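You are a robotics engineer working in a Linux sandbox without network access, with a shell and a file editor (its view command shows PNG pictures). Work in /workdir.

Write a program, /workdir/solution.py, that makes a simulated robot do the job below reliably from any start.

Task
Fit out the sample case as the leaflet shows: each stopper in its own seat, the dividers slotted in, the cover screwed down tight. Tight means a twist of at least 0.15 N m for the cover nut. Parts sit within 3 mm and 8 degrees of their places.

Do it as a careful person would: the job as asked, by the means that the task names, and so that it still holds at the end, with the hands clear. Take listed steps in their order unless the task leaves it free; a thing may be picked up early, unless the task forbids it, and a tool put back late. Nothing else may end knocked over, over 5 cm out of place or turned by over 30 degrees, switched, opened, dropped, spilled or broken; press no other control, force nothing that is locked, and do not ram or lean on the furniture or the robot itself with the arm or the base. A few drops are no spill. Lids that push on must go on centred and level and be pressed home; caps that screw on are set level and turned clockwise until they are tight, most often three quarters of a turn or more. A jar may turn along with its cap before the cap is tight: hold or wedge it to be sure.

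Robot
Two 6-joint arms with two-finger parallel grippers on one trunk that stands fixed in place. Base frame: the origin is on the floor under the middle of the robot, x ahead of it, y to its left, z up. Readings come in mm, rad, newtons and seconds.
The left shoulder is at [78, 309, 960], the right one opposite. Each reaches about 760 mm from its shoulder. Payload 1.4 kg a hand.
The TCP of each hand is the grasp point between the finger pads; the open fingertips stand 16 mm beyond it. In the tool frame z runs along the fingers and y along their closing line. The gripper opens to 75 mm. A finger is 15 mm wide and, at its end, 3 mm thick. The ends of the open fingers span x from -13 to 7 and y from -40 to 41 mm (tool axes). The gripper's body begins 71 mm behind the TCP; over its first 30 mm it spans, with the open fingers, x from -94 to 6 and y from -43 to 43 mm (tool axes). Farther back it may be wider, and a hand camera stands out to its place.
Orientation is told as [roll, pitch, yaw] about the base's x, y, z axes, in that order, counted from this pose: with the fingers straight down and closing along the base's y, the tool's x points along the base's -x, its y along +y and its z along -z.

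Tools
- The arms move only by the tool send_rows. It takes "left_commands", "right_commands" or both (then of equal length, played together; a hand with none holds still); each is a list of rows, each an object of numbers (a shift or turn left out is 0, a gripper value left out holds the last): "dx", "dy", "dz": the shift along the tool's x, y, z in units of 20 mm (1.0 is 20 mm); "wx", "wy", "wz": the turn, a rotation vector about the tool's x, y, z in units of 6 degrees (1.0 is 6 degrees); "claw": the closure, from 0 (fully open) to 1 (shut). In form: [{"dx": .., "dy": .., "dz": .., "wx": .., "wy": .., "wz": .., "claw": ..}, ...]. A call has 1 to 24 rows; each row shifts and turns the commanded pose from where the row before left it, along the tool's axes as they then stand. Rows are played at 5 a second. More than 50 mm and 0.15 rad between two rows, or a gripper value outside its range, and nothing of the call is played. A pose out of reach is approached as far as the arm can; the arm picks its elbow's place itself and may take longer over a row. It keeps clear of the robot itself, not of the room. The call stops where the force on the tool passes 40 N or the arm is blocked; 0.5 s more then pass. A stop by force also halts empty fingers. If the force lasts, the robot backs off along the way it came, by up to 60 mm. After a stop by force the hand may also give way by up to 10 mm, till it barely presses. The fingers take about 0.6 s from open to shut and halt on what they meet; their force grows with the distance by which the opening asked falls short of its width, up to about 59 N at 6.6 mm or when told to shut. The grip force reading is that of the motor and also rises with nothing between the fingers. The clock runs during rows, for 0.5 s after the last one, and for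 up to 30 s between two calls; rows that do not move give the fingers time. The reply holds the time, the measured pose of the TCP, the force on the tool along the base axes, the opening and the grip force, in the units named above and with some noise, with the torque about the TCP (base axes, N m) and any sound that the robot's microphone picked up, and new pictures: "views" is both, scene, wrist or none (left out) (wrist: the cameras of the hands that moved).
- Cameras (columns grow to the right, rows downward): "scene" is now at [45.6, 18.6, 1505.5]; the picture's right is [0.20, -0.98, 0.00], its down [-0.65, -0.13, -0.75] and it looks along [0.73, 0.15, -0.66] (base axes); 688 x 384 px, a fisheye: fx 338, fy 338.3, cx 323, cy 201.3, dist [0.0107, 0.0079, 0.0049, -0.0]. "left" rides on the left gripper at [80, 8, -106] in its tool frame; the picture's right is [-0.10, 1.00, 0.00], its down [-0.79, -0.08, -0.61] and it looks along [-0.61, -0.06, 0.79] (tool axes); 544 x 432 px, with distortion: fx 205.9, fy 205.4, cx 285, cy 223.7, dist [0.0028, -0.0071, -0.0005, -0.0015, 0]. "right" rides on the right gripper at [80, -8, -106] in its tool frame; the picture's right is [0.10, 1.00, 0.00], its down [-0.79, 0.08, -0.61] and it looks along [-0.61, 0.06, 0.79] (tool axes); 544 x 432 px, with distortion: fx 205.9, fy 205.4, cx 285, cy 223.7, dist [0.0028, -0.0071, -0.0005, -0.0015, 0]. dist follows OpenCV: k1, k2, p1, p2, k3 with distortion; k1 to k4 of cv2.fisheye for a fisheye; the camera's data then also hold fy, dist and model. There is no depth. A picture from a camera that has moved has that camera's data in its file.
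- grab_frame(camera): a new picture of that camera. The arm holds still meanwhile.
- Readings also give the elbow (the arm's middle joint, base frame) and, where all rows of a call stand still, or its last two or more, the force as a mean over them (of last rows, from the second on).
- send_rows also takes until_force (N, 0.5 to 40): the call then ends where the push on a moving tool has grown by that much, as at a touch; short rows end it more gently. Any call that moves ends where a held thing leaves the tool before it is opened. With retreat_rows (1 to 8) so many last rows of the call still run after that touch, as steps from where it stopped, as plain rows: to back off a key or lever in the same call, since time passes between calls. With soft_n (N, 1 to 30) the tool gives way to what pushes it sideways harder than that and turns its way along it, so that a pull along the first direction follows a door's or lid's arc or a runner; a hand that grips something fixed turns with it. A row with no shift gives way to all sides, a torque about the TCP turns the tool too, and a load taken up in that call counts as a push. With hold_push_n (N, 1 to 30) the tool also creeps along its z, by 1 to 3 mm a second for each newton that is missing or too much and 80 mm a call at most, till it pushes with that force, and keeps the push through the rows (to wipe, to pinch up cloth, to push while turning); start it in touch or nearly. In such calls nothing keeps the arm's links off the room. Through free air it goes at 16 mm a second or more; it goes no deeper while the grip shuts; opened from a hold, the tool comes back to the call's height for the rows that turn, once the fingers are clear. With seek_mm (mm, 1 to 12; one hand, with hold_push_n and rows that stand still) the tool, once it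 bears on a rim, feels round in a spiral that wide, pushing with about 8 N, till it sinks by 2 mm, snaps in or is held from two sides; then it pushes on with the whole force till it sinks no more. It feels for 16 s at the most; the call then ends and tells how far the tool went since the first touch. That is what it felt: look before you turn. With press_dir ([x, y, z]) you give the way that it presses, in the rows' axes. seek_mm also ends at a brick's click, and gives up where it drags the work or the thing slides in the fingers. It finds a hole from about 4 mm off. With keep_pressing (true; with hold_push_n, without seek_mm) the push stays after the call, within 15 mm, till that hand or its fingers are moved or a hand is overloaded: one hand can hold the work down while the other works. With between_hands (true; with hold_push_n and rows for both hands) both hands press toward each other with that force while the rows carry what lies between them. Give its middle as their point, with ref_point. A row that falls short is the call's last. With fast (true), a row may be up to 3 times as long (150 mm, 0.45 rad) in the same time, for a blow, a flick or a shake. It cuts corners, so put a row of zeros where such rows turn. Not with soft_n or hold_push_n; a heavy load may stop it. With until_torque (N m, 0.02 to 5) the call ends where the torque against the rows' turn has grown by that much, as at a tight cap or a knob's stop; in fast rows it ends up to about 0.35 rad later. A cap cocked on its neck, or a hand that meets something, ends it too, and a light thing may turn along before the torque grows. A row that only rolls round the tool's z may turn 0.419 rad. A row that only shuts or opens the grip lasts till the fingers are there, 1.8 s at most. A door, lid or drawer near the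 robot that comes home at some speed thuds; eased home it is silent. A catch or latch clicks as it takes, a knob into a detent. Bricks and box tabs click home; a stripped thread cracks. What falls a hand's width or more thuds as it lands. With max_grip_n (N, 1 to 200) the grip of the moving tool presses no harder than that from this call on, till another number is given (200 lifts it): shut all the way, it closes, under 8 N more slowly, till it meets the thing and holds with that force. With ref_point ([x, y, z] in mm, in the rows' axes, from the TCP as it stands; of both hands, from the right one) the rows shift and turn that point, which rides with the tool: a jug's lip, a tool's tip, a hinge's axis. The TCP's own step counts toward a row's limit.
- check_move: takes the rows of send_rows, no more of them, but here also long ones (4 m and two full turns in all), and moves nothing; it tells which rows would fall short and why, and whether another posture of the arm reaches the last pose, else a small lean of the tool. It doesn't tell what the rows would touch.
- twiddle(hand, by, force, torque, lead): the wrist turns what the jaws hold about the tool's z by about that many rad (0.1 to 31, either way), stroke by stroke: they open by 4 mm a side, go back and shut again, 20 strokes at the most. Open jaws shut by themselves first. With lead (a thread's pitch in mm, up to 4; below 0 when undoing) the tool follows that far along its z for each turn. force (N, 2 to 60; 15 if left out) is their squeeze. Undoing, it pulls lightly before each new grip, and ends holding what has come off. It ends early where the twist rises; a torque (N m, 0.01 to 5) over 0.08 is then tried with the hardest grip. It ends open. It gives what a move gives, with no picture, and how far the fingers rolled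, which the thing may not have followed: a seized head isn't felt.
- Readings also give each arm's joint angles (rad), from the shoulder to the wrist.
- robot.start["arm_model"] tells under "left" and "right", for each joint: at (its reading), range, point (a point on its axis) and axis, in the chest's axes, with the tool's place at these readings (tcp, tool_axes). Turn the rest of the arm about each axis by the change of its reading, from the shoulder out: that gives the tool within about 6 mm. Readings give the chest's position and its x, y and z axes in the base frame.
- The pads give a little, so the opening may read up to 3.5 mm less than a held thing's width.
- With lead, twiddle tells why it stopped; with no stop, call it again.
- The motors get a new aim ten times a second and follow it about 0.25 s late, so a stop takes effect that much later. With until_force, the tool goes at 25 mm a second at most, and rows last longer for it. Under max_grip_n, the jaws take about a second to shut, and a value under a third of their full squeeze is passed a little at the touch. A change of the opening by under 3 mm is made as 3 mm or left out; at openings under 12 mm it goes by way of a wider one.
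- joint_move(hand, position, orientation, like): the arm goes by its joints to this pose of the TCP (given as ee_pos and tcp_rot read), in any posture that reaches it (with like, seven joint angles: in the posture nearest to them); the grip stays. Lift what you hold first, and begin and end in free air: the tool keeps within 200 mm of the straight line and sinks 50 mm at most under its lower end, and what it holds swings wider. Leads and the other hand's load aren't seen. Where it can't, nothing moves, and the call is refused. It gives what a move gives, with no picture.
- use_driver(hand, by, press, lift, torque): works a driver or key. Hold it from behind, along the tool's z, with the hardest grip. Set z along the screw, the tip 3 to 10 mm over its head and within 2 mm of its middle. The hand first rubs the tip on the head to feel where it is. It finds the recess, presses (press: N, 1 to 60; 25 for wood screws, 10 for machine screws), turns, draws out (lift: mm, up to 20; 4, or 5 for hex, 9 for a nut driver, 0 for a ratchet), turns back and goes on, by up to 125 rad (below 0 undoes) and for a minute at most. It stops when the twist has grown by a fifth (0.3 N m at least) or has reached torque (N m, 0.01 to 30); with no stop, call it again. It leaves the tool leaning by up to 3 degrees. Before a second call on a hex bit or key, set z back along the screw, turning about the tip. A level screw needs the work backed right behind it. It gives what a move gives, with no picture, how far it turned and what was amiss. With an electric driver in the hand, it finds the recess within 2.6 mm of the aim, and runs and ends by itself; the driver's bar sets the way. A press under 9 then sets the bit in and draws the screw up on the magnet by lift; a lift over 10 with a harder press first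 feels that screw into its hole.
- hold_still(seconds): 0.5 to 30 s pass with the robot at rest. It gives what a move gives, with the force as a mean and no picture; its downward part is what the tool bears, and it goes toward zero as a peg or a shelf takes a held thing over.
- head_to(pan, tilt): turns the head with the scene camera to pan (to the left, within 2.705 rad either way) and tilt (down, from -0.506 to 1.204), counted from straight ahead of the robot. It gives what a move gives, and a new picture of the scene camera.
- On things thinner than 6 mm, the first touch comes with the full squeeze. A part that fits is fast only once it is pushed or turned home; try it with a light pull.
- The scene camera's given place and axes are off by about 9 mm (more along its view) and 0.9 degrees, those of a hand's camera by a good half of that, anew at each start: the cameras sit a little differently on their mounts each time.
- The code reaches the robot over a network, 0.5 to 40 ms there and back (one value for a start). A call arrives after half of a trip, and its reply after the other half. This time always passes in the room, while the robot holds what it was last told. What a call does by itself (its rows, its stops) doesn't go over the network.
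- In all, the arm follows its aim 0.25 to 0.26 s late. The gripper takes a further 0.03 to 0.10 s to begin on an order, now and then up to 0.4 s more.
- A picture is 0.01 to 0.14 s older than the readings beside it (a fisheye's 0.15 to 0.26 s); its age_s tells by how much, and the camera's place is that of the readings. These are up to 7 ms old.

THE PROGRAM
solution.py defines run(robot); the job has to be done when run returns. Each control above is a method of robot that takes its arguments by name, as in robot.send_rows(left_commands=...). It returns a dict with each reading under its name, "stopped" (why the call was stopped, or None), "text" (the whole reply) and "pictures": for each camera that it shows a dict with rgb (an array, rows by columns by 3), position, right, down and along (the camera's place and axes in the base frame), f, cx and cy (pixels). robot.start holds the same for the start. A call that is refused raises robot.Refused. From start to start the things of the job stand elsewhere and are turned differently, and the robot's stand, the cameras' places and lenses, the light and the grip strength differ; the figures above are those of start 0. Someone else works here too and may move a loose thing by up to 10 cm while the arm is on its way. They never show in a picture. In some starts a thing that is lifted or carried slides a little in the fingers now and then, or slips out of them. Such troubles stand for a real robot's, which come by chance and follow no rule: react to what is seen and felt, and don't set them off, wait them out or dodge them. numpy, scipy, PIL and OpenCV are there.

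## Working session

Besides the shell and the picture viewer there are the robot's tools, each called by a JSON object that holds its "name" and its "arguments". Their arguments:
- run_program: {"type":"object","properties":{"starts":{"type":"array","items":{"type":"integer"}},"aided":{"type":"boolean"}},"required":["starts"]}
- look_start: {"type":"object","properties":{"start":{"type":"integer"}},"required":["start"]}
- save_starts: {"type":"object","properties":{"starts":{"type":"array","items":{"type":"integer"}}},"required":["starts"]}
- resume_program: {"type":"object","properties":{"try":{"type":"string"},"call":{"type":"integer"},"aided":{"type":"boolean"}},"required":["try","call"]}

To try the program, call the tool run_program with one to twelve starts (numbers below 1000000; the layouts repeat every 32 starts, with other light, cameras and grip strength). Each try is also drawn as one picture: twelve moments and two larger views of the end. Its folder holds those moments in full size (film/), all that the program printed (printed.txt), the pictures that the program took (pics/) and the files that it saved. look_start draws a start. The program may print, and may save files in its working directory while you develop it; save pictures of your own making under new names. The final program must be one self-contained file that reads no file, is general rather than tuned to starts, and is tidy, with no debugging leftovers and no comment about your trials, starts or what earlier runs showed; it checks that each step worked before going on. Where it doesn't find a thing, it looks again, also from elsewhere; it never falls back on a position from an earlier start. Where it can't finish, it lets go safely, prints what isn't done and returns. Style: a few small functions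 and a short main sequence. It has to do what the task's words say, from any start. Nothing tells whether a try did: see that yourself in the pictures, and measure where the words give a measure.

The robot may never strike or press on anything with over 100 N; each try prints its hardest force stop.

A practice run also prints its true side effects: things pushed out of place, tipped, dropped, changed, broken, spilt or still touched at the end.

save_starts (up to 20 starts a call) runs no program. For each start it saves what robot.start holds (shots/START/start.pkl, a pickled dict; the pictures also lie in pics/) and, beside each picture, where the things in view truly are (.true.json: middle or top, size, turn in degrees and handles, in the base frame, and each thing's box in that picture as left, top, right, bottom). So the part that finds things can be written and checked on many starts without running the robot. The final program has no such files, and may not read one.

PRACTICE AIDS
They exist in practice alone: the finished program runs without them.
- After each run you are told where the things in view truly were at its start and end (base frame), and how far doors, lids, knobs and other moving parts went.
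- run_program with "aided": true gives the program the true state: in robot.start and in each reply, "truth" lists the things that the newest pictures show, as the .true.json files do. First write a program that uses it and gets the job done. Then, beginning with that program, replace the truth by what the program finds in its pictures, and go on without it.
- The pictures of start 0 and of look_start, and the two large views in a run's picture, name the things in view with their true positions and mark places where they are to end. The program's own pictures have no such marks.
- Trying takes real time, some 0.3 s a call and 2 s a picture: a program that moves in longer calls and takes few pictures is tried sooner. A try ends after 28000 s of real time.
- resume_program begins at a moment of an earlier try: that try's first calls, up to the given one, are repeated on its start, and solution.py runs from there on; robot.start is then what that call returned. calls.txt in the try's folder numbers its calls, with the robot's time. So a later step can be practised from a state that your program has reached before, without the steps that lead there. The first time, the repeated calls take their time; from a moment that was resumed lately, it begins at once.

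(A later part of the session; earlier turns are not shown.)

```bash
cd /workdir && cat src/10_arm.py src/40_motion.py
```

```text
from contextlib import suppress
from functools import cache
from itertools import accumulate, product, takewhile

import cv2
import numpy as np
from scipy.ndimage import gaussian_filter1d
from scipy.optimize import least_squares
from scipy.spatial import ConvexHull
from scipy.spatial.transform import Rotation

TABLE = 740.0
DOWN = np.diag([-1.0, 1.0, -1.0])
UP = np.array([0.0, 0, 1])


class Trouble(Exception):
    """A step that could not be done."""


def frame(p=(0, 0, 0), R=np.eye(3)):
    T = np.eye(4)
    T[:3, :3], T[:3, 3] = R, p
    return T


def turn(v):
    return cv2.Rodrigues(np.asarray(v, float))[0]


def angle(R):
    return Rotation.from_matrix(R[:3, :3]).as_rotvec()


def flat(x, y, z, yaw=0.0):
    return frame((x, y, z), turn((0, 0, np.radians(yaw))))


def turns(yaws):
    return [flat(0, 0, 0, yaw) for yaw in yaws]


def heading(v):
    return np.degrees(np.arctan2(v[1], v[0]))


def put(T, points):
    return np.asarray(points, float) @ T[:3, :3].T + T[:3, 3]


def moved(T, shift):
    return frame(T[:3, 3] + shift, T[:3, :3])


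def tool(p, azimuth, lean, roll=0.0):
    """The hand at p, its fingers leaning from straight down toward the azimuth."""
    R = turn((0, 0, np.radians(azimuth))) @ turn((0, -np.radians(lean), 0)) @ DOWN
    return frame(p, R @ turn((0, 0, -np.radians(roll))))


def tips_at(p, azimuth, lean):
    """The hand with the lower edge of its fingertips level with p, and their middle over it."""
    return tool(p + 5.5 * abs(np.sin(np.radians(lean))) * UP, azimuth, lean) @ frame((0, 0, -16))


def between(A, B, s):
    return frame(A[:3, 3] + s * (B[:3, 3] - A[:3, 3]), A[:3, :3] @ turn(s * angle(A[:3, :3].T @ B[:3, :3])))


inv = np.linalg.inv
norm = np.linalg.norm


# ---------------------------------------------------------------- the arms' geometry

UPPER, FORE, CROOK, WRIST, TOOL = 264.0, np.hypot(60, 245), np.arctan2(60, 245), 74.0, np.array([44, 0, 166.2])
LOW, HIGH = np.array([-2.5, -1.5, 0.45, -1.5, 0.07, -2.02]), np.array([2.5, 2.0, 3.0, 1.5, 3.07, 2.02])


class Linkage:
    """The geometry of one arm. The left one is the right one's mirror image."""

    def __init__(self, side):
        self.side, self.sign = side, 1 if side == "right" else -1
        self.base = np.array([60, -300 * self.sign, 960.0])

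    def links(self, q):
        s = self.sign
        steps = [(self.base, (0, 0, s * q[0])), ((20, 0, 0), (0, q[1], 0)), ((0, 0, UPPER), (0, q[2], 0)),
                 ((-60, 0, 245), (0, q[3], 0)), ((0, 0, WRIST), (s * (q[4] - np.pi / 2), 0, 0)),
                 ((0, 0, 0), (0, 0, s * q[5])), (TOOL, (0, 0, 0))]
        return list(accumulate((frame(p, turn(v)) for p, v in steps), np.matmul))

    def fk(self, q):
        return self.links(q)[-1]

    def jacobian(self, q, point=None):
        *links, tcp = self.links(q)
        axes = [T[:3, k] * s for T, k, s in zip(links, (2, 1, 1, 1, 0, 2), (self.sign, 1, 1, 1, self.sign, self.sign))]
        arms = (tcp[:3, 3] if point is None else point) - np.array(links)[:, :3, 3]
        return np.vstack([np.cross(axes, arms).T, np.transpose(axes)])

    def ik(self, T):
        """Joint angles for a pose; too far a pose gives an elbow angle below its limit."""
        x, y, z = T[:3, 3] - T[:3, :3] @ TOOL - self.base
        swing = np.arctan2(y, x)
        R = turn((0, 0, -swing)) @ T[:3, :3]
        pitch, wag, roll = np.arctan2(R[0, 2], R[2, 2]) % (2 * np.pi), -np.arcsin(R[1, 2]), np.arctan2(R[1, 0], R[1, 1])
        r, z = np.hypot(x, y) - 20 - WRIST * np.sin(pitch), z - WRIST * np.cos(pitch)
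        bend = np.arccos(np.clip((r * r + z * z - UPPER ** 2 - FORE ** 2) / (2 * UPPER * FORE), -1, 1))
        lift = np.arctan2(r, z) - np.arctan2(FORE * np.sin(bend), UPPER + FORE * np.cos(bend))
        elbow = bend + CROOK
        return np.array([self.sign * swing, lift, elbow, pitch - lift - elbow, self.sign * wag + np.pi / 2, self.sign * roll])

    @staticmethod
    def slack(q):
        """How far the joints stay from their limits, in rad."""
        return min((q - LOW).min(), (HIGH - q).min())


# ---------------------------------------------------------------- moving an arm with soft, sticky joints

LAG = np.array([4.5, 21, 14, 11, 9, 8]) / 1000      # how far a sliding joint trails its command
BIAS = np.array([0, -2, -2, -2, 0, 0]) / 1000       # the command that leaves a joint unloaded
STICK = np.array([10, 27, 17, 13, 10, 12]) / 1000   # the short pulse that just makes a joint slip
STIFFNESS = np.array([80, 80, 80, 10, 10, 10]) * 1000.0
CLEAR = TABLE + 115                                 # the height at which a hand passes over everything
HIGH_UP = TABLE + 200                               # the same, should a divider hang down from the fingers


class Arm(Linkage):
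    """The hand is truly at drift @ fk(q + offsets) @ tip, and its camera at hand @ eye."""

    def __init__(self, robot, side):
        super().__init__(side)
        self.robot, self.hand = robot, Thing("hand", [])
        self.offsets, self.tip, self.drift = np.zeros(6), np.eye(4), np.eye(4)
        self.stick, self.q, self.backlash = np.array([STICK, STICK]), np.zeros(6), np.zeros(6)
        self.read(robot.start)
        self.eye = inv(self.reading) @ View(robot.start["pictures"][side]).pose
        self.sync()

    pose = property(lambda self: self.hand.pose)

    def true(self, q):
        return self.drift @ self.fk(q + self.backlash + self.offsets) @ self.tip

    def solve(self, T):
        return self.ik(inv(self.drift) @ T @ inv(self.tip)) - self.offsets - self.backlash

    def room(self, T):
        return self.slack(self.solve(T))

    def facing(self, p, lean, roll=0.0):
        return tool(p, heading(p - self.base), lean, self.sign * roll)

    def over(self, p, lean=0, roll=0.0, ahead=0.0):
        """The hand at p, or that far behind it, leaning outward by at least that much and by as much as it takes to reach."""
        poses = [self.facing(p, more, roll) @ frame((0, 0, -ahead)) for more in range(lean, 58, 2)]
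        return next((T for T in poses if self.room(T) > 0.2), poses[-1])

    def lifted(self, T, mm):
        """The pose raised by the shoulder alone, which takes no more reach."""
        return self.true(self.solve(T) - [0, mm / norm(T[:2, 3] - self.base[:2]), 0, 0, 0, 0])

    def above(self, T, mm):
        """The pose raised straight up, if that is within reach."""
        return max(moved(T, mm * UP), self.lifted(T, mm), key=lambda P: min(self.room(P), 0.15))

    def read(self, reply):
        R = Rotation.from_euler("xyz", reply[self.side + "_tcp_rot"]).as_matrix() @ DOWN
        self.reading, self.opening = frame(reply[self.side + "_ee_pos"], R), reply[self.side + "_grip_width"]
        before, self.q, self.reply = self.q, self.ik(self.reading), reply
        self.backlash[0] = np.clip(self.backlash[0] + before[0] - self.q[0], -0.0025, 0.0025)
        self.hand.at(self.true(self.q)).bodies = hand_bodies(round(self.opening, 1))

    def view(self):
        return View(self.robot.grab_frame(camera=self.side)["pictures"][self.side], self.pose @ self.eye)

    def sync(self):
        """Makes the commanded pose known, by commanding the present one outright."""
        self.aim = self.reading
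        rpy = Rotation.from_matrix(self.aim[:3, :3] @ DOWN).as_euler("xyz")
        with suppress(self.robot.Refused):
            self.read(self.robot.joint_move(hand=self.side, position=self.aim[:3, 3].tolist(), orientation=rpy.tolist()))

    def send(self, rows, **options):
        for k in range(0, len(rows), 24):
            self.read(self.robot.send_rows(**{self.side + "_commands": rows[k:k + 24]}, **options))
            if self.reply["stopped"]:
                why = self.reply["stopped"]
                self.sync()
                raise Trouble(f"the {self.side} arm was stopped: {why}")

    def play(self, commands, **options):
        """Plays joint commands, one a row."""
        rows = []
        for q in commands:
            start, goal = self.aim, self.fk(np.clip(q, LOW - 0.05, HIGH + 0.03))
            whole = inv(start) @ goal
            n = int(max(norm(whole[:3, 3]) / 48, norm(angle(whole)) / 0.14)) + 1
            for k in range(n):
                pose = between(start, goal, (k + 1) / n)
                step, self.aim = inv(self.aim) @ pose, pose
                values = np.r_[step[:3, 3] / 20, np.degrees(angle(step)) / 6].tolist()
                rows.append(dict(zip(("dx", "dy", "dz", "wx", "wy", "wz"), values)))
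        self.send(rows, **options)

    def jaws(self, opening, force=200):
        self.send([{"claw": float(np.clip(1 - opening / 75, 0, 1))}], max_grip_n=force)

    def follow(self, path, push=0.0, **options):
        """Follows joint angles, commanding ahead by what friction holds back, and pushing down with that force."""
        way = np.clip(np.diff(np.vstack([self.q, path]), axis=0) / 0.004, -1, 1)
        commands = list(path + BIAS + way * LAG - [self.jacobian(q)[2] * push / STIFFNESS for q in path])
        self.play(commands + commands[-1:], **options)

    def line(self, goals, step):
        path, start = [], self.pose
        for goal in goals:
            whole = inv(start) @ goal
            n = int(max(norm(whole[:3, 3]), 300 * norm(angle(whole))) / step) + 1
            path += [self.solve(between(start, goal, (k + 1) / n)) for k in range(n)]
            start = goal

    def glide(self, *goals, step=15.0, **options):
        path = self.line(goals, step)
        if min(map(self.slack, path)) < -0.03:
            raise Trouble(f"the {self.side} arm can't reach {goals[-1][:3, 3].round()}")
        self.follow(path, **options)
        if norm((self.pose - goals[-1])[:3, 3]) > 50:
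            raise Trouble(f"the {self.side} arm is held up")

    def raised(self, T, z):
        """The pose lifted to at least that height, and leant outward and drawn in if it takes that."""
        T, outward = moved(T, UP * max(z - T[2, 3], 0)), flat(0, 0, 0, heading(T[:3, 3] - self.base))
        poses = [frame(T[:3, 3] - 100 * lean * outward[:3, 0], turn(-lean * outward[:3, 1]) @ T[:3, :3])
                 for lean in np.arange(0, 0.4, 0.02)]
        return next((P for P in poses if self.room(P) > 0.02), T)

    def travel(self, goal, clear=CLEAR, step=35.0):
        """Goes up, across and down."""
        self.drift = np.eye(4)
        self.sync()
        across = start, end = self.raised(self.pose, clear), self.raised(goal, clear)
        if min(map(self.slack, self.line(across, step))) < 0:
            across = [self.raised(self.true(q), clear) for q in np.linspace(self.solve(start), self.solve(end), 12)]
        self.glide(*across, goal, step=step)

    def rest(self, x=300):
        goal = self.facing(np.array([x, -480 * self.sign, 950]), 10)
        if norm(goal[:3, 3] - self.pose[:3, 3]) > 40:
            self.travel(goal, HIGH_UP)

    def landing(self, goal, marks, joints):
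        """Where the marks (points that ride with the hand) would land if only these joints moved:
        the joint angles, the sideways miss in mm and the tilt in degrees."""
        q = self.q.copy()
        for _ in range(4):
            T = self.true(q)
            J = np.array([self.jacobian(q + self.offsets, p) for p in put(T, marks)])
            miss, tilt = put(goal, marks) - put(T, marks), angle(goal @ inv(T))
            rows = np.vstack([*J[:, :2], *0.2 * J[:, 2:3], 30 * J[:, 2].mean(0), 15 * J[0, 3:]])
            wants = np.r_[miss[:, :2].ravel(), 0.2 * miss[:, 2], 30 * miss[:, 2].mean(), 15 * tilt]
            q[joints] += np.linalg.lstsq(rows[:, joints], wants)[0]
        return q, norm(miss[:, :2], axis=1).max(), np.degrees(norm(tilt))

    def nudge(self, change):
        """Moves joints a little by a short pulse, and learns how much of it their friction takes."""
        start, way, size = self.q, np.sign(change), np.abs(change)
        side = (way > 0).astype(int), range(6)
        pulse = start + BIAS + way * (self.stick[side] + size + np.minimum(size * [0.6, 0, 0.2, 0.6, 0.6, 0.6], 0.007))
        self.play([pulse, pulse, start + BIAS + change])
        short = way * np.clip(start + change - self.q, -0.006, 0.006)
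        self.stick[side] = np.clip(self.stick[side] + 0.5 * short, 0.4 * STICK, 2 * STICK)
        log("    nudge", change * 1000, (self.q - start) * 1000)  # DEV

    def height(self, goal, marks):
        return (put(self.pose, marks) - put(goal, marks))[:, 2].mean()

    def poise(self, goal, marks, within, above=0.0, tilt=1.2):
        """Sets the hand that far above the goal, such that lowering the shoulder alone lands the marks on it."""
        play = 1.2 + 0.25 * above
        levers = np.array([500, 500, 500, 240, 170, 44 + norm(marks, axis=1).max()])
        for count in range(16):
            _, miss, lean = self.landing(goal, marks, [1])
            log("   poise %.2f %.2f h %.1f" % (miss, lean, self.height(goal, marks)))  # DEV
            if miss < within and lean < 1.5 * tilt and abs(self.height(goal, marks) - above) < play:
                return True
            if count > 4 and self.height(goal, marks) > above + play + 5:
                break
            q, miss, lean = self.landing(goal, marks, [1, 3, 4, 5])
            if miss > 0.6 * within or lean > tilt:
                q = self.solve(goal)
            change = q - self.q - [0, above / norm(goal[:2, 3] - self.base[:2]), 0, 0, 0, 0]
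            self.nudge(change * (np.abs(change) * levers > [0.7, 0.7 * play, 2, 0.4 * within, 0.3 * within, 0.3 * within]))
        self.stick = np.array([STICK, STICK])
        return False

    def lower(self, goal, marks, beyond=0.0):
        """Lowers the shoulder alone to that far beyond the goal. Tells how high above the goal the marks stay."""
        q, start = self.landing(moved(goal, -beyond * UP), marks, [1])[0], self.q
        steps = int(abs(q[1] - start[1]) / 0.008) + 1
        way = np.sign(q - start) * (LAG + STICK) / 2
        self.play([start + (q - start) * min(k / steps, 1) + way + BIAS for k in range(1, steps + 2)])
        return self.height(goal, marks)

    def press(self, force, point):
        """Bears down on what lies under the point."""
        load = self.jacobian(self.q + self.offsets, point)[2] * -force / STIFFNESS
        push = self.q + BIAS + [0, LAG[1], 0, 0, 0, 0]
        self.play([push + load * share for share in (0.3, 0.7, 1, 1)])

    def relax(self):
        self.play([self.q + BIAS])
```

```bash
cd /workdir && cat src/20_vision.py src/30_models.py
```

```text
# ---------------------------------------------------------------- seeing
# Things are unions of convex bodies. Their outlines are fitted to the colour edges of a picture.

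COLOURS = dict(table=(196, 180, 142), wood=(105, 58, 38), felt=(28, 56, 38), slot=(55, 30, 20), brass=(170, 120, 35),
               board=(56, 55, 60), cork=(190, 135, 85), pale=(200, 160, 110), brown=(135, 80, 45),
               black=(26, 24, 24), ply=(195, 148, 88), steel=(105, 98, 92), hand=(62, 60, 60),
               glass=(180, 175, 150), haze=(118, 116, 108), other=(90, 80, 70))
NAMES = list(COLOURS)


def tone(rgb):
    """Brightness and two hues, in which shading counts for little."""
    return np.log(np.asarray(rgb, np.float32) + 10) @ np.float32([[0.12, 0.8, 0.3], [0.12, -0.8, 0.3], [0.12, 0, -0.6]])


TONES = tone([COLOURS[name] for name in NAMES])


class Body:
    def __init__(self, points, colour, trust=1.0):
        hull = ConvexHull(points)
        self.corners, self.colour, self.trust = hull.points[hull.vertices], NAMES.index(colour), trust
        self.middle = (self.corners.min(0) + self.corners.max(0)) / 2
        self.radius = norm(self.corners - self.middle, axis=1).max()
        self.planes = np.unique(hull.equations.round(6), axis=0)
        pairs = [(i, j, np.delete(hull.simplices[i], k)) for i, row in enumerate(hull.neighbors)
                 for k, j in enumerate(row) if i < j and hull.equations[i, :3] @ hull.equations[j, :3] < 0.99999]
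        self.faces = hull.equations[[(i, j) for i, j, _ in pairs]]
        self.edges = hull.points[[ends for _, _, ends in pairs]]

    def outline(self, eye):
        facing = self.faces[..., :3] @ eye + self.faces[..., 3] > 0
        return self.edges[facing[:, 0] != facing[:, 1]]

    def hit(self, eye, rays):
        """How far each ray goes before it meets the body."""
        far = np.full(len(rays), np.inf)
        to = self.middle - eye
        near = np.flatnonzero(to @ to - (rays @ to) ** 2 < self.radius ** 2)
        slope = rays[near] @ self.planes[:, :3].T + 1e-12
        cross = -(self.planes[:, :3] @ eye + self.planes[:, 3]) / slope
        enter, leave = np.where(slope < 0, cross, 0).max(1), np.where(slope > 0, cross, np.inf).min(1)
        far[near] = np.where(enter < leave, enter, np.inf)
        return far


class Thing:
    """A rigid thing. It may ride on another one, its base: a stopper on the tray, a nut in the hand."""

    def __init__(self, name, bodies, **traits):
        self.name, self.bodies, self.base, self.local = name, bodies, None, np.eye(4)
        self.seen, self.match, self.round, self.astray, self.play, self.home, self.axis = 0.0, 0.0, False, False, None, None, UP
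        self.__dict__.update(traits)

    pose = property(lambda self: self.base.pose @ self.local if self.base else self.local)
    place = property(lambda self: self.pose[:3, 3])
    yaw = property(lambda self: heading(self.pose[:3, 0]))
    corners = property(lambda self: np.vstack([body.corners for body in self.bodies]))
    middle = property(lambda self: (self.corners.min(0) + self.corners.max(0)) / 2)
    centre = property(lambda self: put(self.pose, self.middle))

    def at(self, pose):
        self.local = inv(self.base.pose) @ pose if self.base else pose
        return self

    def on(self, base, local=None, play=None):
        """Lets the thing ride on a base; play is the spread of its pose there, if it sits loosely."""
        pose = self.pose if local is None else base.pose @ local
        self.base, self.play = base, play
        return self.at(pose)

    def rides(self, other):
        return self is other or bool(self.base) and self.base.rides(other)

    def doubt(self, mm):
        """The spread of a shift by that much over its base, and of a turn that moves its outline as far.
        A thing that has gone astray may also lie askew on something."""
        yaw = 0 if self.round else min(np.degrees(mm / norm(self.corners[:, :2], axis=1).max()), 4)
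        return spread(mm - mm * np.abs(self.pose[2, :3]), mm * (1 - self.axis)) if self.astray else on_table(mm, yaw)

    def resting(self, R):
        """The pose in which it stands on the ground with its middle over the origin, if it is turned so."""
        return frame((*-(R @ self.middle)[:2], -(self.corners @ R[2]).min()), R)

    def gap(self, points):
        """About how near the points come to the thing; below 0 if one is inside."""
        local, corners = put(inv(self.pose), points), self.corners
        local = local[np.all((local > corners.min(0) - 30) & (local < corners.max(0) + 30), 1)]
        return min((local @ b.planes[:, :3].T + b.planes[:, 3]).max(1).min(initial=30) for b in self.bodies)


class View:
    """A picture, and the pose of its camera."""

    def __init__(self, picture, pose=None):
        self.data, self.rgb = picture, picture["rgb"].astype(np.float32)
        axes = np.transpose([picture[k] for k in ("right", "down", "along")])
        self.pose = frame(picture["position"], turn(angle(axes))) if pose is None else pose
        self.tones = cv2.GaussianBlur(tone(self.rgb), (0, 0), 0.7)
        if picture["model"] == "fisheye":       # the head's camera is the paler one
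            self.tones *= np.float32([1.2, 1.65, 1.65])

    eye = property(lambda self: self.pose[:3, 3])
    parts = property(lambda self: [self])

    def pixels(self, points):
        c, (k1, k2, k3, k4, *_) = put(inv(self.pose), points), self.data["dist"]
        x, y = np.moveaxis(c[..., :2] / np.maximum(c[..., 2:], 1.0), -1, 0)
        r2 = np.clip(x * x + y * y, 1e-12, 5)
        if self.data["model"] == "fisheye":
            t = np.arctan(np.sqrt(r2))
            k = t * (1 + k1 * t ** 2 + k2 * t ** 4 + k3 * t ** 6 + k4 * t ** 8) / np.sqrt(r2)
            x, y = x * k, y * k
        else:
            k = 1 + k1 * r2 + k2 * r2 ** 2
            x, y = x * k + 2 * k3 * x * y + k4 * (r2 + 2 * x * x), y * k + k3 * (r2 + 2 * y * y) + 2 * k4 * x * y
        return np.stack([self.data["f"] * x + self.data["cx"], self.data["fy"] * y + self.data["cy"]], -1)

    def sample(self, image, uv):
        uv = uv.astype(np.float32)
        return cv2.remap(image, uv[..., 0], uv[..., 1], cv2.INTER_CUBIC, borderMode=cv2.BORDER_REPLICATE)

    def cast(self, things, points):
        """For the ray to each point: the number of the first body met, and its distance."""
        rays = points - self.eye
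        rays /= norm(rays, axis=1)[:, None]
        far = np.array([body.hit(put(inv(t.pose), self.eye), rays @ t.pose[:3, :3])
                        for t in things for body in t.bodies])
        return np.where(np.isfinite(far.min(0)), far.argmin(0), -1), far.min(0)

    def colours(self, things, points):
        """What is expected in the direction of each point."""
        palette = np.array([body.colour for t in things for body in t.bodies] + [NAMES.index("other")])
        return palette[self.cast(things, points.reshape(-1, 3))[0]].reshape(points.shape[:-1])

    def shows(self, points):
        uv, size = self.pixels(points), np.array(self.rgb.shape[1::-1])
        return np.all((uv > 4) & (uv < size - 5), -1) & (put(inv(self.pose), points)[..., 2] > 20)

    def outlines(self, things, wanted, gap=3.0):
        """Points on the visible outlines of the wanted things, with what is expected at either side."""
        eye, f, found = self.eye, self.data["f"], []
        bodies = [(t, body) for t in things for body in t.bodies]
        for number, (thing, body) in enumerate(bodies):
            if thing in wanted and body.trust:
                ends = put(thing.pose, body.outline(put(inv(thing.pose), eye)))
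                depth = norm(ends - eye, axis=2)[..., None]
                rays = (ends - eye) / depth
                length = np.r_[0, np.cumsum(norm(rays[:, 1] - rays[:, 0], axis=1))] * f
                at = np.arange(gap / 2, length[-1], gap)
                edge = np.searchsorted(length, at) - 1
                share = ((at - length[edge]) / np.diff(length)[edge])[:, None]
                weights = np.stack([1 - share, share], 1) / depth[edge]
                points = (ends[edge] * weights).sum(1) / weights.sum(1)
                out = np.cross(points - eye, ends[edge, 1] - ends[edge, 0])
                out *= (np.sign(out @ (eye - put(thing.pose, body.middle))) / norm(out, axis=1))[:, None]
                found.append(np.c_[points, out, np.full(len(at), number)])
        found = np.vstack(found)
        found = found[self.shows(found[:, :3])]
        points, out, number = found[:, :3], found[:, 3:6], found[:, 6].astype(int)
        far = norm(points - eye, axis=1)
        nudge = out * (far / f)[:, None]
        first, depth = self.cast(things, np.vstack([points + k * nudge for k in (-0.2, -1.2, 0.4, 1.8)]))
        first, depth = first.reshape(4, -1), depth.reshape(4, -1)
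        colours = np.array([body.colour for _, body in bodies] + [NAMES.index("other")])[first]
        good = (first[0] == number) & (colours[1] == colours[0]) & (colours[2] == colours[3]) \
            & (colours[2] != colours[0]) & (depth[2:].min(0) > far - 0.04 * far)
        owners = np.array([wanted.index(t) if t in wanted else -1 for t, _ in bodies])
        trust = np.array([body.trust for _, body in bodies])
        return points[good], out[good], owners[number[good]], trust[number[good]], colours[0, good], colours[2, good]

    def edges(self, points, out, inside, outside, reach):
        """How like the expected edge the picture is, at each whole pixel across the outline.
        Shade and sheen can turn an edge's brightness round, so any edge counts a little unless its hues speak against it."""
        uv = self.pixels(points)
        along = self.pixels(points + np.cross(out, points - self.eye) * 0.002) - uv
        along /= norm(along, axis=1)[:, None]
        normal = along[:, ::-1] * [1, -1]
        normal *= np.sign(((self.pixels(points + 0.3 * out) - uv) * normal).sum(1))[:, None]
        line = uv[:, None] + normal[:, None] * np.arange(-reach - 1, reach + 2)[:, None]
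        tones = np.mean([self.sample(self.tones, line + k * along[:, None]) for k in (-1.5, 0, 1.5)], 0)
        change, wanted = tones[:, 2:] - tones[:, :-2], (TONES[outside] - TONES[inside])[:, None]
        size, step = norm(wanted, axis=2), norm(change, axis=2)
        rise = np.maximum((change * wanted).sum(2) / size, 0) ** 2 / (step + 1e-3)
        against = np.minimum((change * wanted)[..., 1:].sum(2) / (norm(wanted[..., 1:], axis=2) + 0.1), 0)
        return uv, normal, np.maximum(peaks(rise / (0.3 * size + 0.02)), 0.4 * peaks(np.maximum(step + 1.5 * against, 0) / 0.06))

    def sharpen(self, uv, normal, offset):
        """The edge near each offset, to a fraction of a pixel."""
        steps = np.arange(-2.5, 2.6, 0.5)
        rgb = self.sample(self.rgb, uv[:, None] + normal[:, None] * (offset[:, None] + steps)[..., None])
        slope = np.einsum("nlc,nc->nl", rgb[:, 2:] - rgb[:, :-2], rgb[:, -2] - rgb[:, 1])
        weight = np.maximum(slope - 0.5 * slope.max(1)[:, None], 0) + 1e-6
        return offset + weight @ steps[1:-1] / weight.sum(1)


class Views(View):
    """Several pictures side by side, to be fitted as one. Its points are those of its latest outlines."""

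    def __init__(self, views):
        self.views, self.pose, self.counts = views, views[0].pose, []
        self.rgb, self.tones = np.hstack([v.rgb for v in views]), np.hstack([v.tones for v in views])

    eye = property(lambda self: np.repeat([v.eye for v in self.views], self.counts, 0))
    parts = property(lambda self: self.views)

    def outlines(self, things, wanted, gap=3.0):
        found = [view.outlines(things, wanted, gap) for view in self.views]
        self.counts = [len(points) for points, *_ in found]
        return [np.concatenate(column) for column in zip(*found)]

    def pixels(self, points):
        shares = zip(self.views, np.split(points, np.cumsum(self.counts)))
        return np.vstack([view.pixels(own) + (k * view.rgb.shape[1], 0) for k, (view, own) in enumerate(shares)])


def peaks(rows):
    """Near 1 where a row has a local maximum above 1."""
    highest = np.maximum(rows, np.maximum(np.roll(rows, 1, 1), np.roll(rows, -1, 1)))
    return np.tanh(rows ** 2) * (rows / (highest + 1e-6)) ** 3


def twist(v):
    return frame(v[:3], turn(v[3:]))


def spread(mm, degrees):
    return np.r_[np.broadcast_to(mm, 3), np.radians(np.broadcast_to(degrees, 3))]


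def on_table(mm, degrees):
    return spread((mm, mm, 0), (0, 0, degrees))


def fit(view, things, loose, wanted=None, hand=None, sway=np.zeros(6)):
    """Moves the loose things ({thing: spread}), and sways the camera along with its hand,
    until the outlines of the wanted things lie on the picture's edges. Tells what share of them does."""
    wanted = list(wanted or loose)
    scale = np.concatenate([sway] + list(loose.values()))
    free, pivot = np.flatnonzero(scale), frame((hand or view).pose[:3, 3])
    camera, grip, starts = view.pose, hand and hand.pose, [thing.local for thing in loose]

    def apply(x):
        v = np.zeros(len(scale))
        v[free] = x * scale[free]
        shift = pivot @ twist(v[:6]) @ inv(pivot)
        view.pose = shift @ camera
        if hand:
            hand.at(shift @ grip)
        for thing, start, own in zip(loose, starts, v[6:].reshape(-1, 6)):
            thing.local = start @ twist(own)

    def slopes(points, out, owner, uv, normal):
        pull = out * (((view.pixels(points + 0.1 * out) - uv) * normal).sum(1) / 0.1)[:, None]
        movers = [(pivot, -1.0 * np.array([not t.rides(hand) for t in wanted]))]
        movers += [(thing.pose, np.array([t.rides(thing) for t in wanted])) for thing in loose]
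        parts = [np.c_[pull @ T[:3, :3], np.cross(points - T[:3, 3], pull) @ T[:3, :3]] * follows[owner, None]
                 for T, follows in movers]
        return (np.hstack(parts) * scale)[:, free]

    x, rng = np.zeros(len(free)), np.random.default_rng(0)
    for stage in range(4):
        points, out, owner, trust, inside, outside = view.outlines(things, wanted, 3.0 if stage else 4.0)
        if len(points) < 6:
            apply(0 * x)
            for thing in wanted:
                thing.seen = thing.match = 0.0
            return 0.0
        uv, normal, _ = view.edges(points, out, inside, outside, 0)
        J = slopes(points, out, owner, uv, normal)
        doubt = max(np.percentile(norm(J, axis=1), 80) / (1, 3.5, 99, 99)[stage], 1.0)
        reach = int(min(2.5 * doubt + 3, 60))
        score = view.edges(points, out, inside, outside, reach)[2]
        if stage < 2:
            x = x + search(score * trust[:, None], J, x, doubt, 1 / (1, 3.5)[stage], rng)
        else:
            close = score * np.exp(-(np.arange(-reach, reach + 1) / 2.5) ** 2)
            offset, weight = view.sharpen(uv, normal, close.argmax(1) - reach), close.max(1) * trust
            step = np.zeros(len(x))
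            for width in (2.0, 1.2, 0.8, 0.6, 0.6):
                w = weight / (1 + ((offset - J @ step) / width) ** 2) ** 2
                info = (J.T * w) @ J + np.eye(len(x))
                step = np.linalg.solve(info, (J.T * w) @ offset - x)
            x = x + step
        apply(x)
    hits = (close.max(1) > 0.25) & (np.abs(offset - J @ step) < 1.2)
    for k, thing in enumerate(wanted):
        thing.seen = trust[owner == k].sum()
        thing.match = (trust * hits)[owner == k].sum() / (thing.seen + 3)
    telling = np.abs(J) / np.abs(J).max(0).clip(1e-9) * trust[:, None]
    weakest = ((hits @ telling + 0.5) / (telling.sum(0) + 1)).min()
    log("      m %.2f w %.2f" % (hits @ trust / (trust.sum() + 3), weakest))  # DEV
    return (hits @ trust / (trust.sum() + 3) + weakest) / 2


def search(score, J, x, doubt, width, rng):
    """The step that puts most outline points on edges: tries many, then narrows down around the best."""
    reach, rows = score.shape[1] // 2, np.arange(len(score))
    best = np.zeros((1, len(x)))
    for blur in np.geomspace(max(doubt / 3, 0.8), 0.8, 6):
        soft = np.tanh(gaussian_filter1d(score, blur, axis=1, mode="constant") * blur * 2)
        soft[:, [0, -1]] = 0
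        if len(best) == 1:
            tries = rng.normal(size=(1500, len(x))) * 1.2 * width
        else:
            shape = np.linalg.cholesky(inv(J.T @ J / len(J) / blur ** 2 * len(x) / 2 + np.eye(len(x)) * 4 / width ** 2))
            tries = np.repeat(best, 50, 0) + rng.normal(size=(50 * len(best), len(x))) @ shape.T
        tries = np.vstack([best, tries])
        at = np.clip(np.rint(tries @ J.T).astype(int) + reach, 0, 2 * reach)
        worth = soft[rows, at].sum(1) - (0.5 + 0.002 * len(rows)) * ((x + tries) ** 2).sum(1)
        best = tries[np.argsort(-worth)[:12]]
    return best[0]


def grid(centre, half, step, z):
    xs, ys = (c + np.arange(-(h // step), h // step + 1) * step for c, h in zip(centre, np.broadcast_to(half, 2)))
    return np.stack(np.broadcast_arrays(xs[:, None], ys[None], z), -1)


def likeness(view, things, points):
    """How like each known colour the picture is at the points, the light being judged by the table;
    what colour is expected there, and how well that explains the picture."""
    near = lambda off: np.float32(1 / (1 + ((off / 0.13) ** 2).sum(-1)))
    table = grid((600, 0), (200, 560), 12, TABLE)
    table = table[view.shows(table) & (view.colours(things, table) == NAMES.index("table"))]
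    tint = np.median(view.sample(view.tones, view.pixels(table[None]))[0], 0) - TONES[0] if len(table) else 0
    tones, expected = view.sample(view.tones, view.pixels(points)) - tint, view.colours(things, points)
    usual = np.array([np.median(tones[expected == k], 0) if k in expected else own for k, own in enumerate(TONES)])
    return near(tones[..., None, :] - TONES), expected, np.maximum(near(tones - TONES[expected]), near(tones - usual[expected]))


def gains(view, things, thing, poses, patch, area):
    """How much better a thing, with what rides on it, explains the colours: for each pose, shifted all over the area."""
    parts, others = [t for t in things if t.rides(thing)], [t for t in things if not t.rides(thing)]
    like, behind, explained = likeness(view, others, area)
    open_ = np.float32(view.shows(area) & (behind != NAMES.index("hand")))
    mean = lambda image, mask: cv2.matchTemplate(image * open_, np.float32(mask / mask.sum()), cv2.TM_CCORR)
    scores, before = [], thing.local
    for pose in poses:
        thing.at(pose)
        labels = view.colours(parts, patch)
        inside = ~np.isin(labels, (NAMES.index("other"), NAMES.index("glass")))
        rim = cv2.dilate(np.uint8(inside), np.ones((7, 7))) > cv2.dilate(np.uint8(inside), np.ones((3, 3)))
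        gain = sum(mean(like[..., k] - explained, labels == k) * np.mean(labels[inside] == k) for k in set(labels[inside]))
        scores.append(gain + 0.5 * mean(explained - 0.6, rim))
    thing.local = before
    return scores


def spot(view, things, thing, centre, half, stances, z=TABLE, count=1):
    """The places in an area at which a thing best explains the colours: for each, its poses with their gains, the best first."""
    size = max(norm(put(inv(thing.pose) @ t.pose, t.corners), axis=1).max() for t in things if t.rides(thing)) + 30
    step, poses = min(size / 22, 5.0), [flat(*centre[:2], z) @ stance for stance in stances]
    patch, area = grid(centre, size, step, z), grid(centre, np.add(half, size), step, z)
    scores, found = np.mean([gains(part, things, thing, poses, patch, area) for part in view.parts], 0), []
    places = area[len(patch) // 2:, len(patch) // 2:][:scores.shape[1], :scores.shape[2]].reshape(-1, 3)
    scores = scores.reshape(len(poses), -1)
    for _ in range(count):
        near = np.flatnonzero(norm(places - places[scores.max(0).argmax()], axis=1) < 24)
        own = [(row.max(), flat(*places[near[row.argmax()]]) @ stance) for row, stance in zip(scores[:, near], stances)]
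        found.append(sorted(own, key=lambda option: -option[0]))
        scores[:, near] = -1
    return found


# ---------------------------------------------------------------- what the things are like (mm)
# A thing's origin is the middle of its foot. The case's x is its short axis; a divider's x is its normal.
# A stopper or a nut is round about its axis, and its last body is the one to be gripped.

FLOOR, WALL, STUD_TOP, BOARD, SHEET = 8.4, 46.4, 60.3, 8.0, 3.0
RING, BOX = 4.0, 10.0       # the heights of the seats' rims
PITCH, TIGHT = 0.8, 0.15    # the studs' thread, and the twist that a nut must have (N m)
STUDS = [(x, y) for y in (158, -158) for x in (55, -55)]
SLOTS = (90, 30, -30, -90)
RACK_PLACES = (-54, -18, 18, 54)


def block(xs, ys, zs, colour, bevel=0.2, trust=1.0):
    corners = np.array([(x, y, z) for x in xs for y in ys for z in zs], float)
    inward = -np.sign(corners - corners.mean(0)) * bevel
    return Body(np.vstack([corners + inward * keep for keep in 1 - np.eye(3)]), colour, trust)


def drum(foot, top, zs, colour, pose=np.eye(4), trust=1.0, bevel=0.9, sides=24):
    """A cylinder or cone about z, from its diameters."""
    profile = [(foot / 2 - bevel, zs[0]), (foot / 2, zs[0] + bevel), (top / 2, zs[1] - bevel), (top / 2 - bevel, zs[1])]
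    around = np.arange(sides) * 2 * np.pi / sides
    return Body(put(pose, [(r * np.cos(a), r * np.sin(a), z) for r, z in profile for a in around]), colour, trust)


def make_table():
    return Thing("table", [block((340, 1000), (-600, 600), (TABLE - 30, TABLE), "table", trust=0)])


def make_tray():
    return Thing("tray", [block((-69.5, 69.5), (-124.3, 124.3), (0, BOARD), "board", 0.7)])


def make_case(stoppers):
    bodies = [block((-78, 78), (-166, 166), (0, FLOOR - 0.1), "wood", 1.1),
              block((-68, 68), (-148, 148), (2, FLOOR), "felt", 0.01, 0)]
    for s in (-1, 1):
        bodies += [block((s * 72, s * 78), (-166, 166), (FLOOR - 2, WALL), "wood", 0.6),
                   block((-78, 78), (s * 152, s * 166), (FLOOR - 2, WALL), "wood", 0.6),
                   block((s * 68, s * 73), (-152, 152), (FLOOR - 0.3, WALL), "wood"),
                   block((-72, 72), (s * 148, s * 153), (FLOOR - 0.3, WALL), "wood"),
                   block((-2.4, 2.4), (s * 147.9, s * 149), (FLOOR, WALL - 3), "slot", 0.01, 0.5)]
        bodies += [block((s * 67.9, s * 69), (y - 2.4, y + 2.4), (FLOOR, WALL - 3), "slot", 0.01, 0.5) for y in SLOTS]
    for stopper in stoppers:
        (x, y, _), rim = stopper.corners.max(0) + 3.5, (FLOOR - 1, FLOOR + (RING if stopper.round else BOX))
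        body = drum(2 * x, 2 * x, rim, "felt", bevel=0.1) if stopper.round else block((-x, x), (-y, y), rim, "felt")
        bodies.append(Body(body.corners + stopper.seat[:3, 3] - FLOOR * UP, "felt", 0))
    return Thing("case", bodies)


def make_stud():
    return Thing("stud", [drum(4.8, 4.8, (-1, STUD_TOP - WALL), "brass", sides=12)], round=True)


def lying_cork(name, length, width, colour, home, seat):
    body = drum(width, width, (-length / 2, length / 2), colour, frame((0, 0, width / 2), turn((0, np.pi / 2, 0))))
    return Thing(name, [body], width=width, hold=width / 2 - 4, axis=np.eye(3)[0],
                 home=flat(-36, home, BOARD), seat=flat(-35, seat, FLOOR))


def upright_stopper(name, foot, top, height, home, seat, head=0, colour="cork"):
    bodies = [drum(foot, foot, (0, head), colour), drum(top, top, (head - 1, height), "pale")] if head else \
        [drum(foot, top, (0, height), colour)]
    return Thing(name, bodies, width=top if head else (foot + top) / 2, hold=max(head + 3.5, height - 18), round=True,
                 home=flat(36, home, BOARD), seat=flat(35, seat, FLOOR))


def make_stoppers():
    """In the leaflet's order: the lying corks, then the upright stoppers."""
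    return [lying_cork("long wine cork", 53.8, 25, "pale", -51, 120),
            lying_cork("natural wine cork", 44.8, 24, "cork", 102, 60),
            lying_cork("fat sparkling cork", 47.8, 30, "cork", -102, 0),
            lying_cork("dark granule cork", 43.6, 23, "brown", 51, -60),
            lying_cork("short wine cork", 32.8, 22, "cork", 0, -120),
            upright_stopper("plastic-top stopper", 28.5, 19.5, 31.5, 0, 120, 12.2, "black"),
            upright_stopper("wood-top stopper", 33.6, 19.5, 33.7, -102, 60, 14.4, "wood"),
            upright_stopper("jar bung", 40, 35.7, 25.4, 102, 0),
            upright_stopper("metal-top stopper", 30.5, 19.5, 32.6, 51, -60, 13.4, "brass"),
            upright_stopper("tapered flask cork", 22, 18.3, 33.1, -51, -120)]


def make_rack(name, half, clip, places):
    clips = [block((x + s * 2.5, x + s * 8.3), (y - 8, y + 8), (BOARD - 1, 19.7), "black", 0.7)
             for x in places for s in (-1, 1) for y in (-clip, clip)]
    return Thing(name, [block((-half[0], half[0]), (-half[1], half[1]), (0, BOARD), "steel", 0.7)] + clips,
                 clips=np.array(list(product(places, (-clip, clip), [0]))))


def make_long_divider():
    ends = [-151.5] + [y + s * 2.4 for y in SLOTS[::-1] for s in (-1, 1)] + [151.5]
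    bodies = [block((-2, 2), ys, (0, 37), "ply") for ys in zip(ends[::2], ends[1::2])]
    return Thing("long divider", bodies + [block((-2, 2), (-151.5, 151.5), (0, 18.5), "ply")],
                 width=4, half=151.5, hold=112)


def make_short_divider():
    bodies = [block((-2, 2), (s * 2.4, s * 71.5), (0, 37), "ply") for s in (-1, 1)]
    return Thing("short divider", bodies + [block((-2, 2), (-71.5, 71.5), (18.5, 37), "ply")],
                 width=4, half=71.5, hold=40)


def make_cover(colour="glass"):
    return Thing("cover", [block((-8, 8), (-30, 30), (SHEET, 25.1), "wood", 3),
                           block((-78, 78), (-166.2, 166.2), (0, SHEET), colour)], width=16, seat=flat(0, 0, WALL))


def make_nut():
    hole = drum(6.6, 6.6, (-0.02, 11.02), "slot", trust=0.5, bevel=0.01, sides=12)
    return Thing("cover nut", [hole, drum(14, 14, (0, 4), "brass", trust=0), drum(25.3, 25.3, (2.8, 11), "brass", bevel=0.7)],
                 width=25.3, round=True)


def stances(thing):
    """The ways in which a stopper or a nut can come to lie."""
    side, over = turn((0, np.pi / 2, 0)), turn((0, np.pi, 0))
    ways = [np.eye(3), over] + [T[:3, :3] @ side for T in turns(range(0, 360, 30))] if thing.round else \
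        [side] + [T[:3, :3] for T in turns(range(-90, 90, 18))]
    return [thing.resting(R) for R in ways]


FINGER = [(16, -5.2, 0, 2.8), (2.5, -18.9, 0.3, 5.2), (-10.2, -28, 0.6, 7.5), (-45, -65, 4, 21.8), (-62, -80, 3, 27)]


@cache
def hand_bodies(opening):
    """FINGER gives sections along the tool's z: the far edge's x, and the y of the inner and the outer face."""
    bodies = [Body([(x, s * (y + opening / 2), z) for z, far, *ys in FINGER[a:b] for x in (5.5, far) for y in ys], "hand", trust)
              for s in (-1, 1) for a, b, trust in ((0, 3, 1), (2, 4, 1), (3, 5, 0))]
    return bodies + [block((-94, 9), (-62, 62), (-120, -57), "hand", trust=0)]


@cache
def hand_points(opening):
    """Points all over the fingers, the palm and the camera's housing."""
    zs = np.r_[16:-20:-3, -20:-63:-7]
    far, inner, outer = (np.interp(-zs, [-row[0] for row in FINGER], [row[k] for row in FINGER]) for k in (1, 2, 3))
    points = [np.c_[5.5 + (far - 5.5) * share, s * (y + opening / 2), zs]
              for share in (0, 0.33, 0.67, 1) for y in (inner, outer) for s in (-1, 1)]
    palm = [(x, y, z) for x in (-94, -40, 9) for y in (-55, 0, 55) for z in (-62, -100)]
    return np.vstack(points + [palm, np.array(list(np.ndindex(2, 2, 2))) * [34, 54, 34] + [68, -27, -130]])
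```

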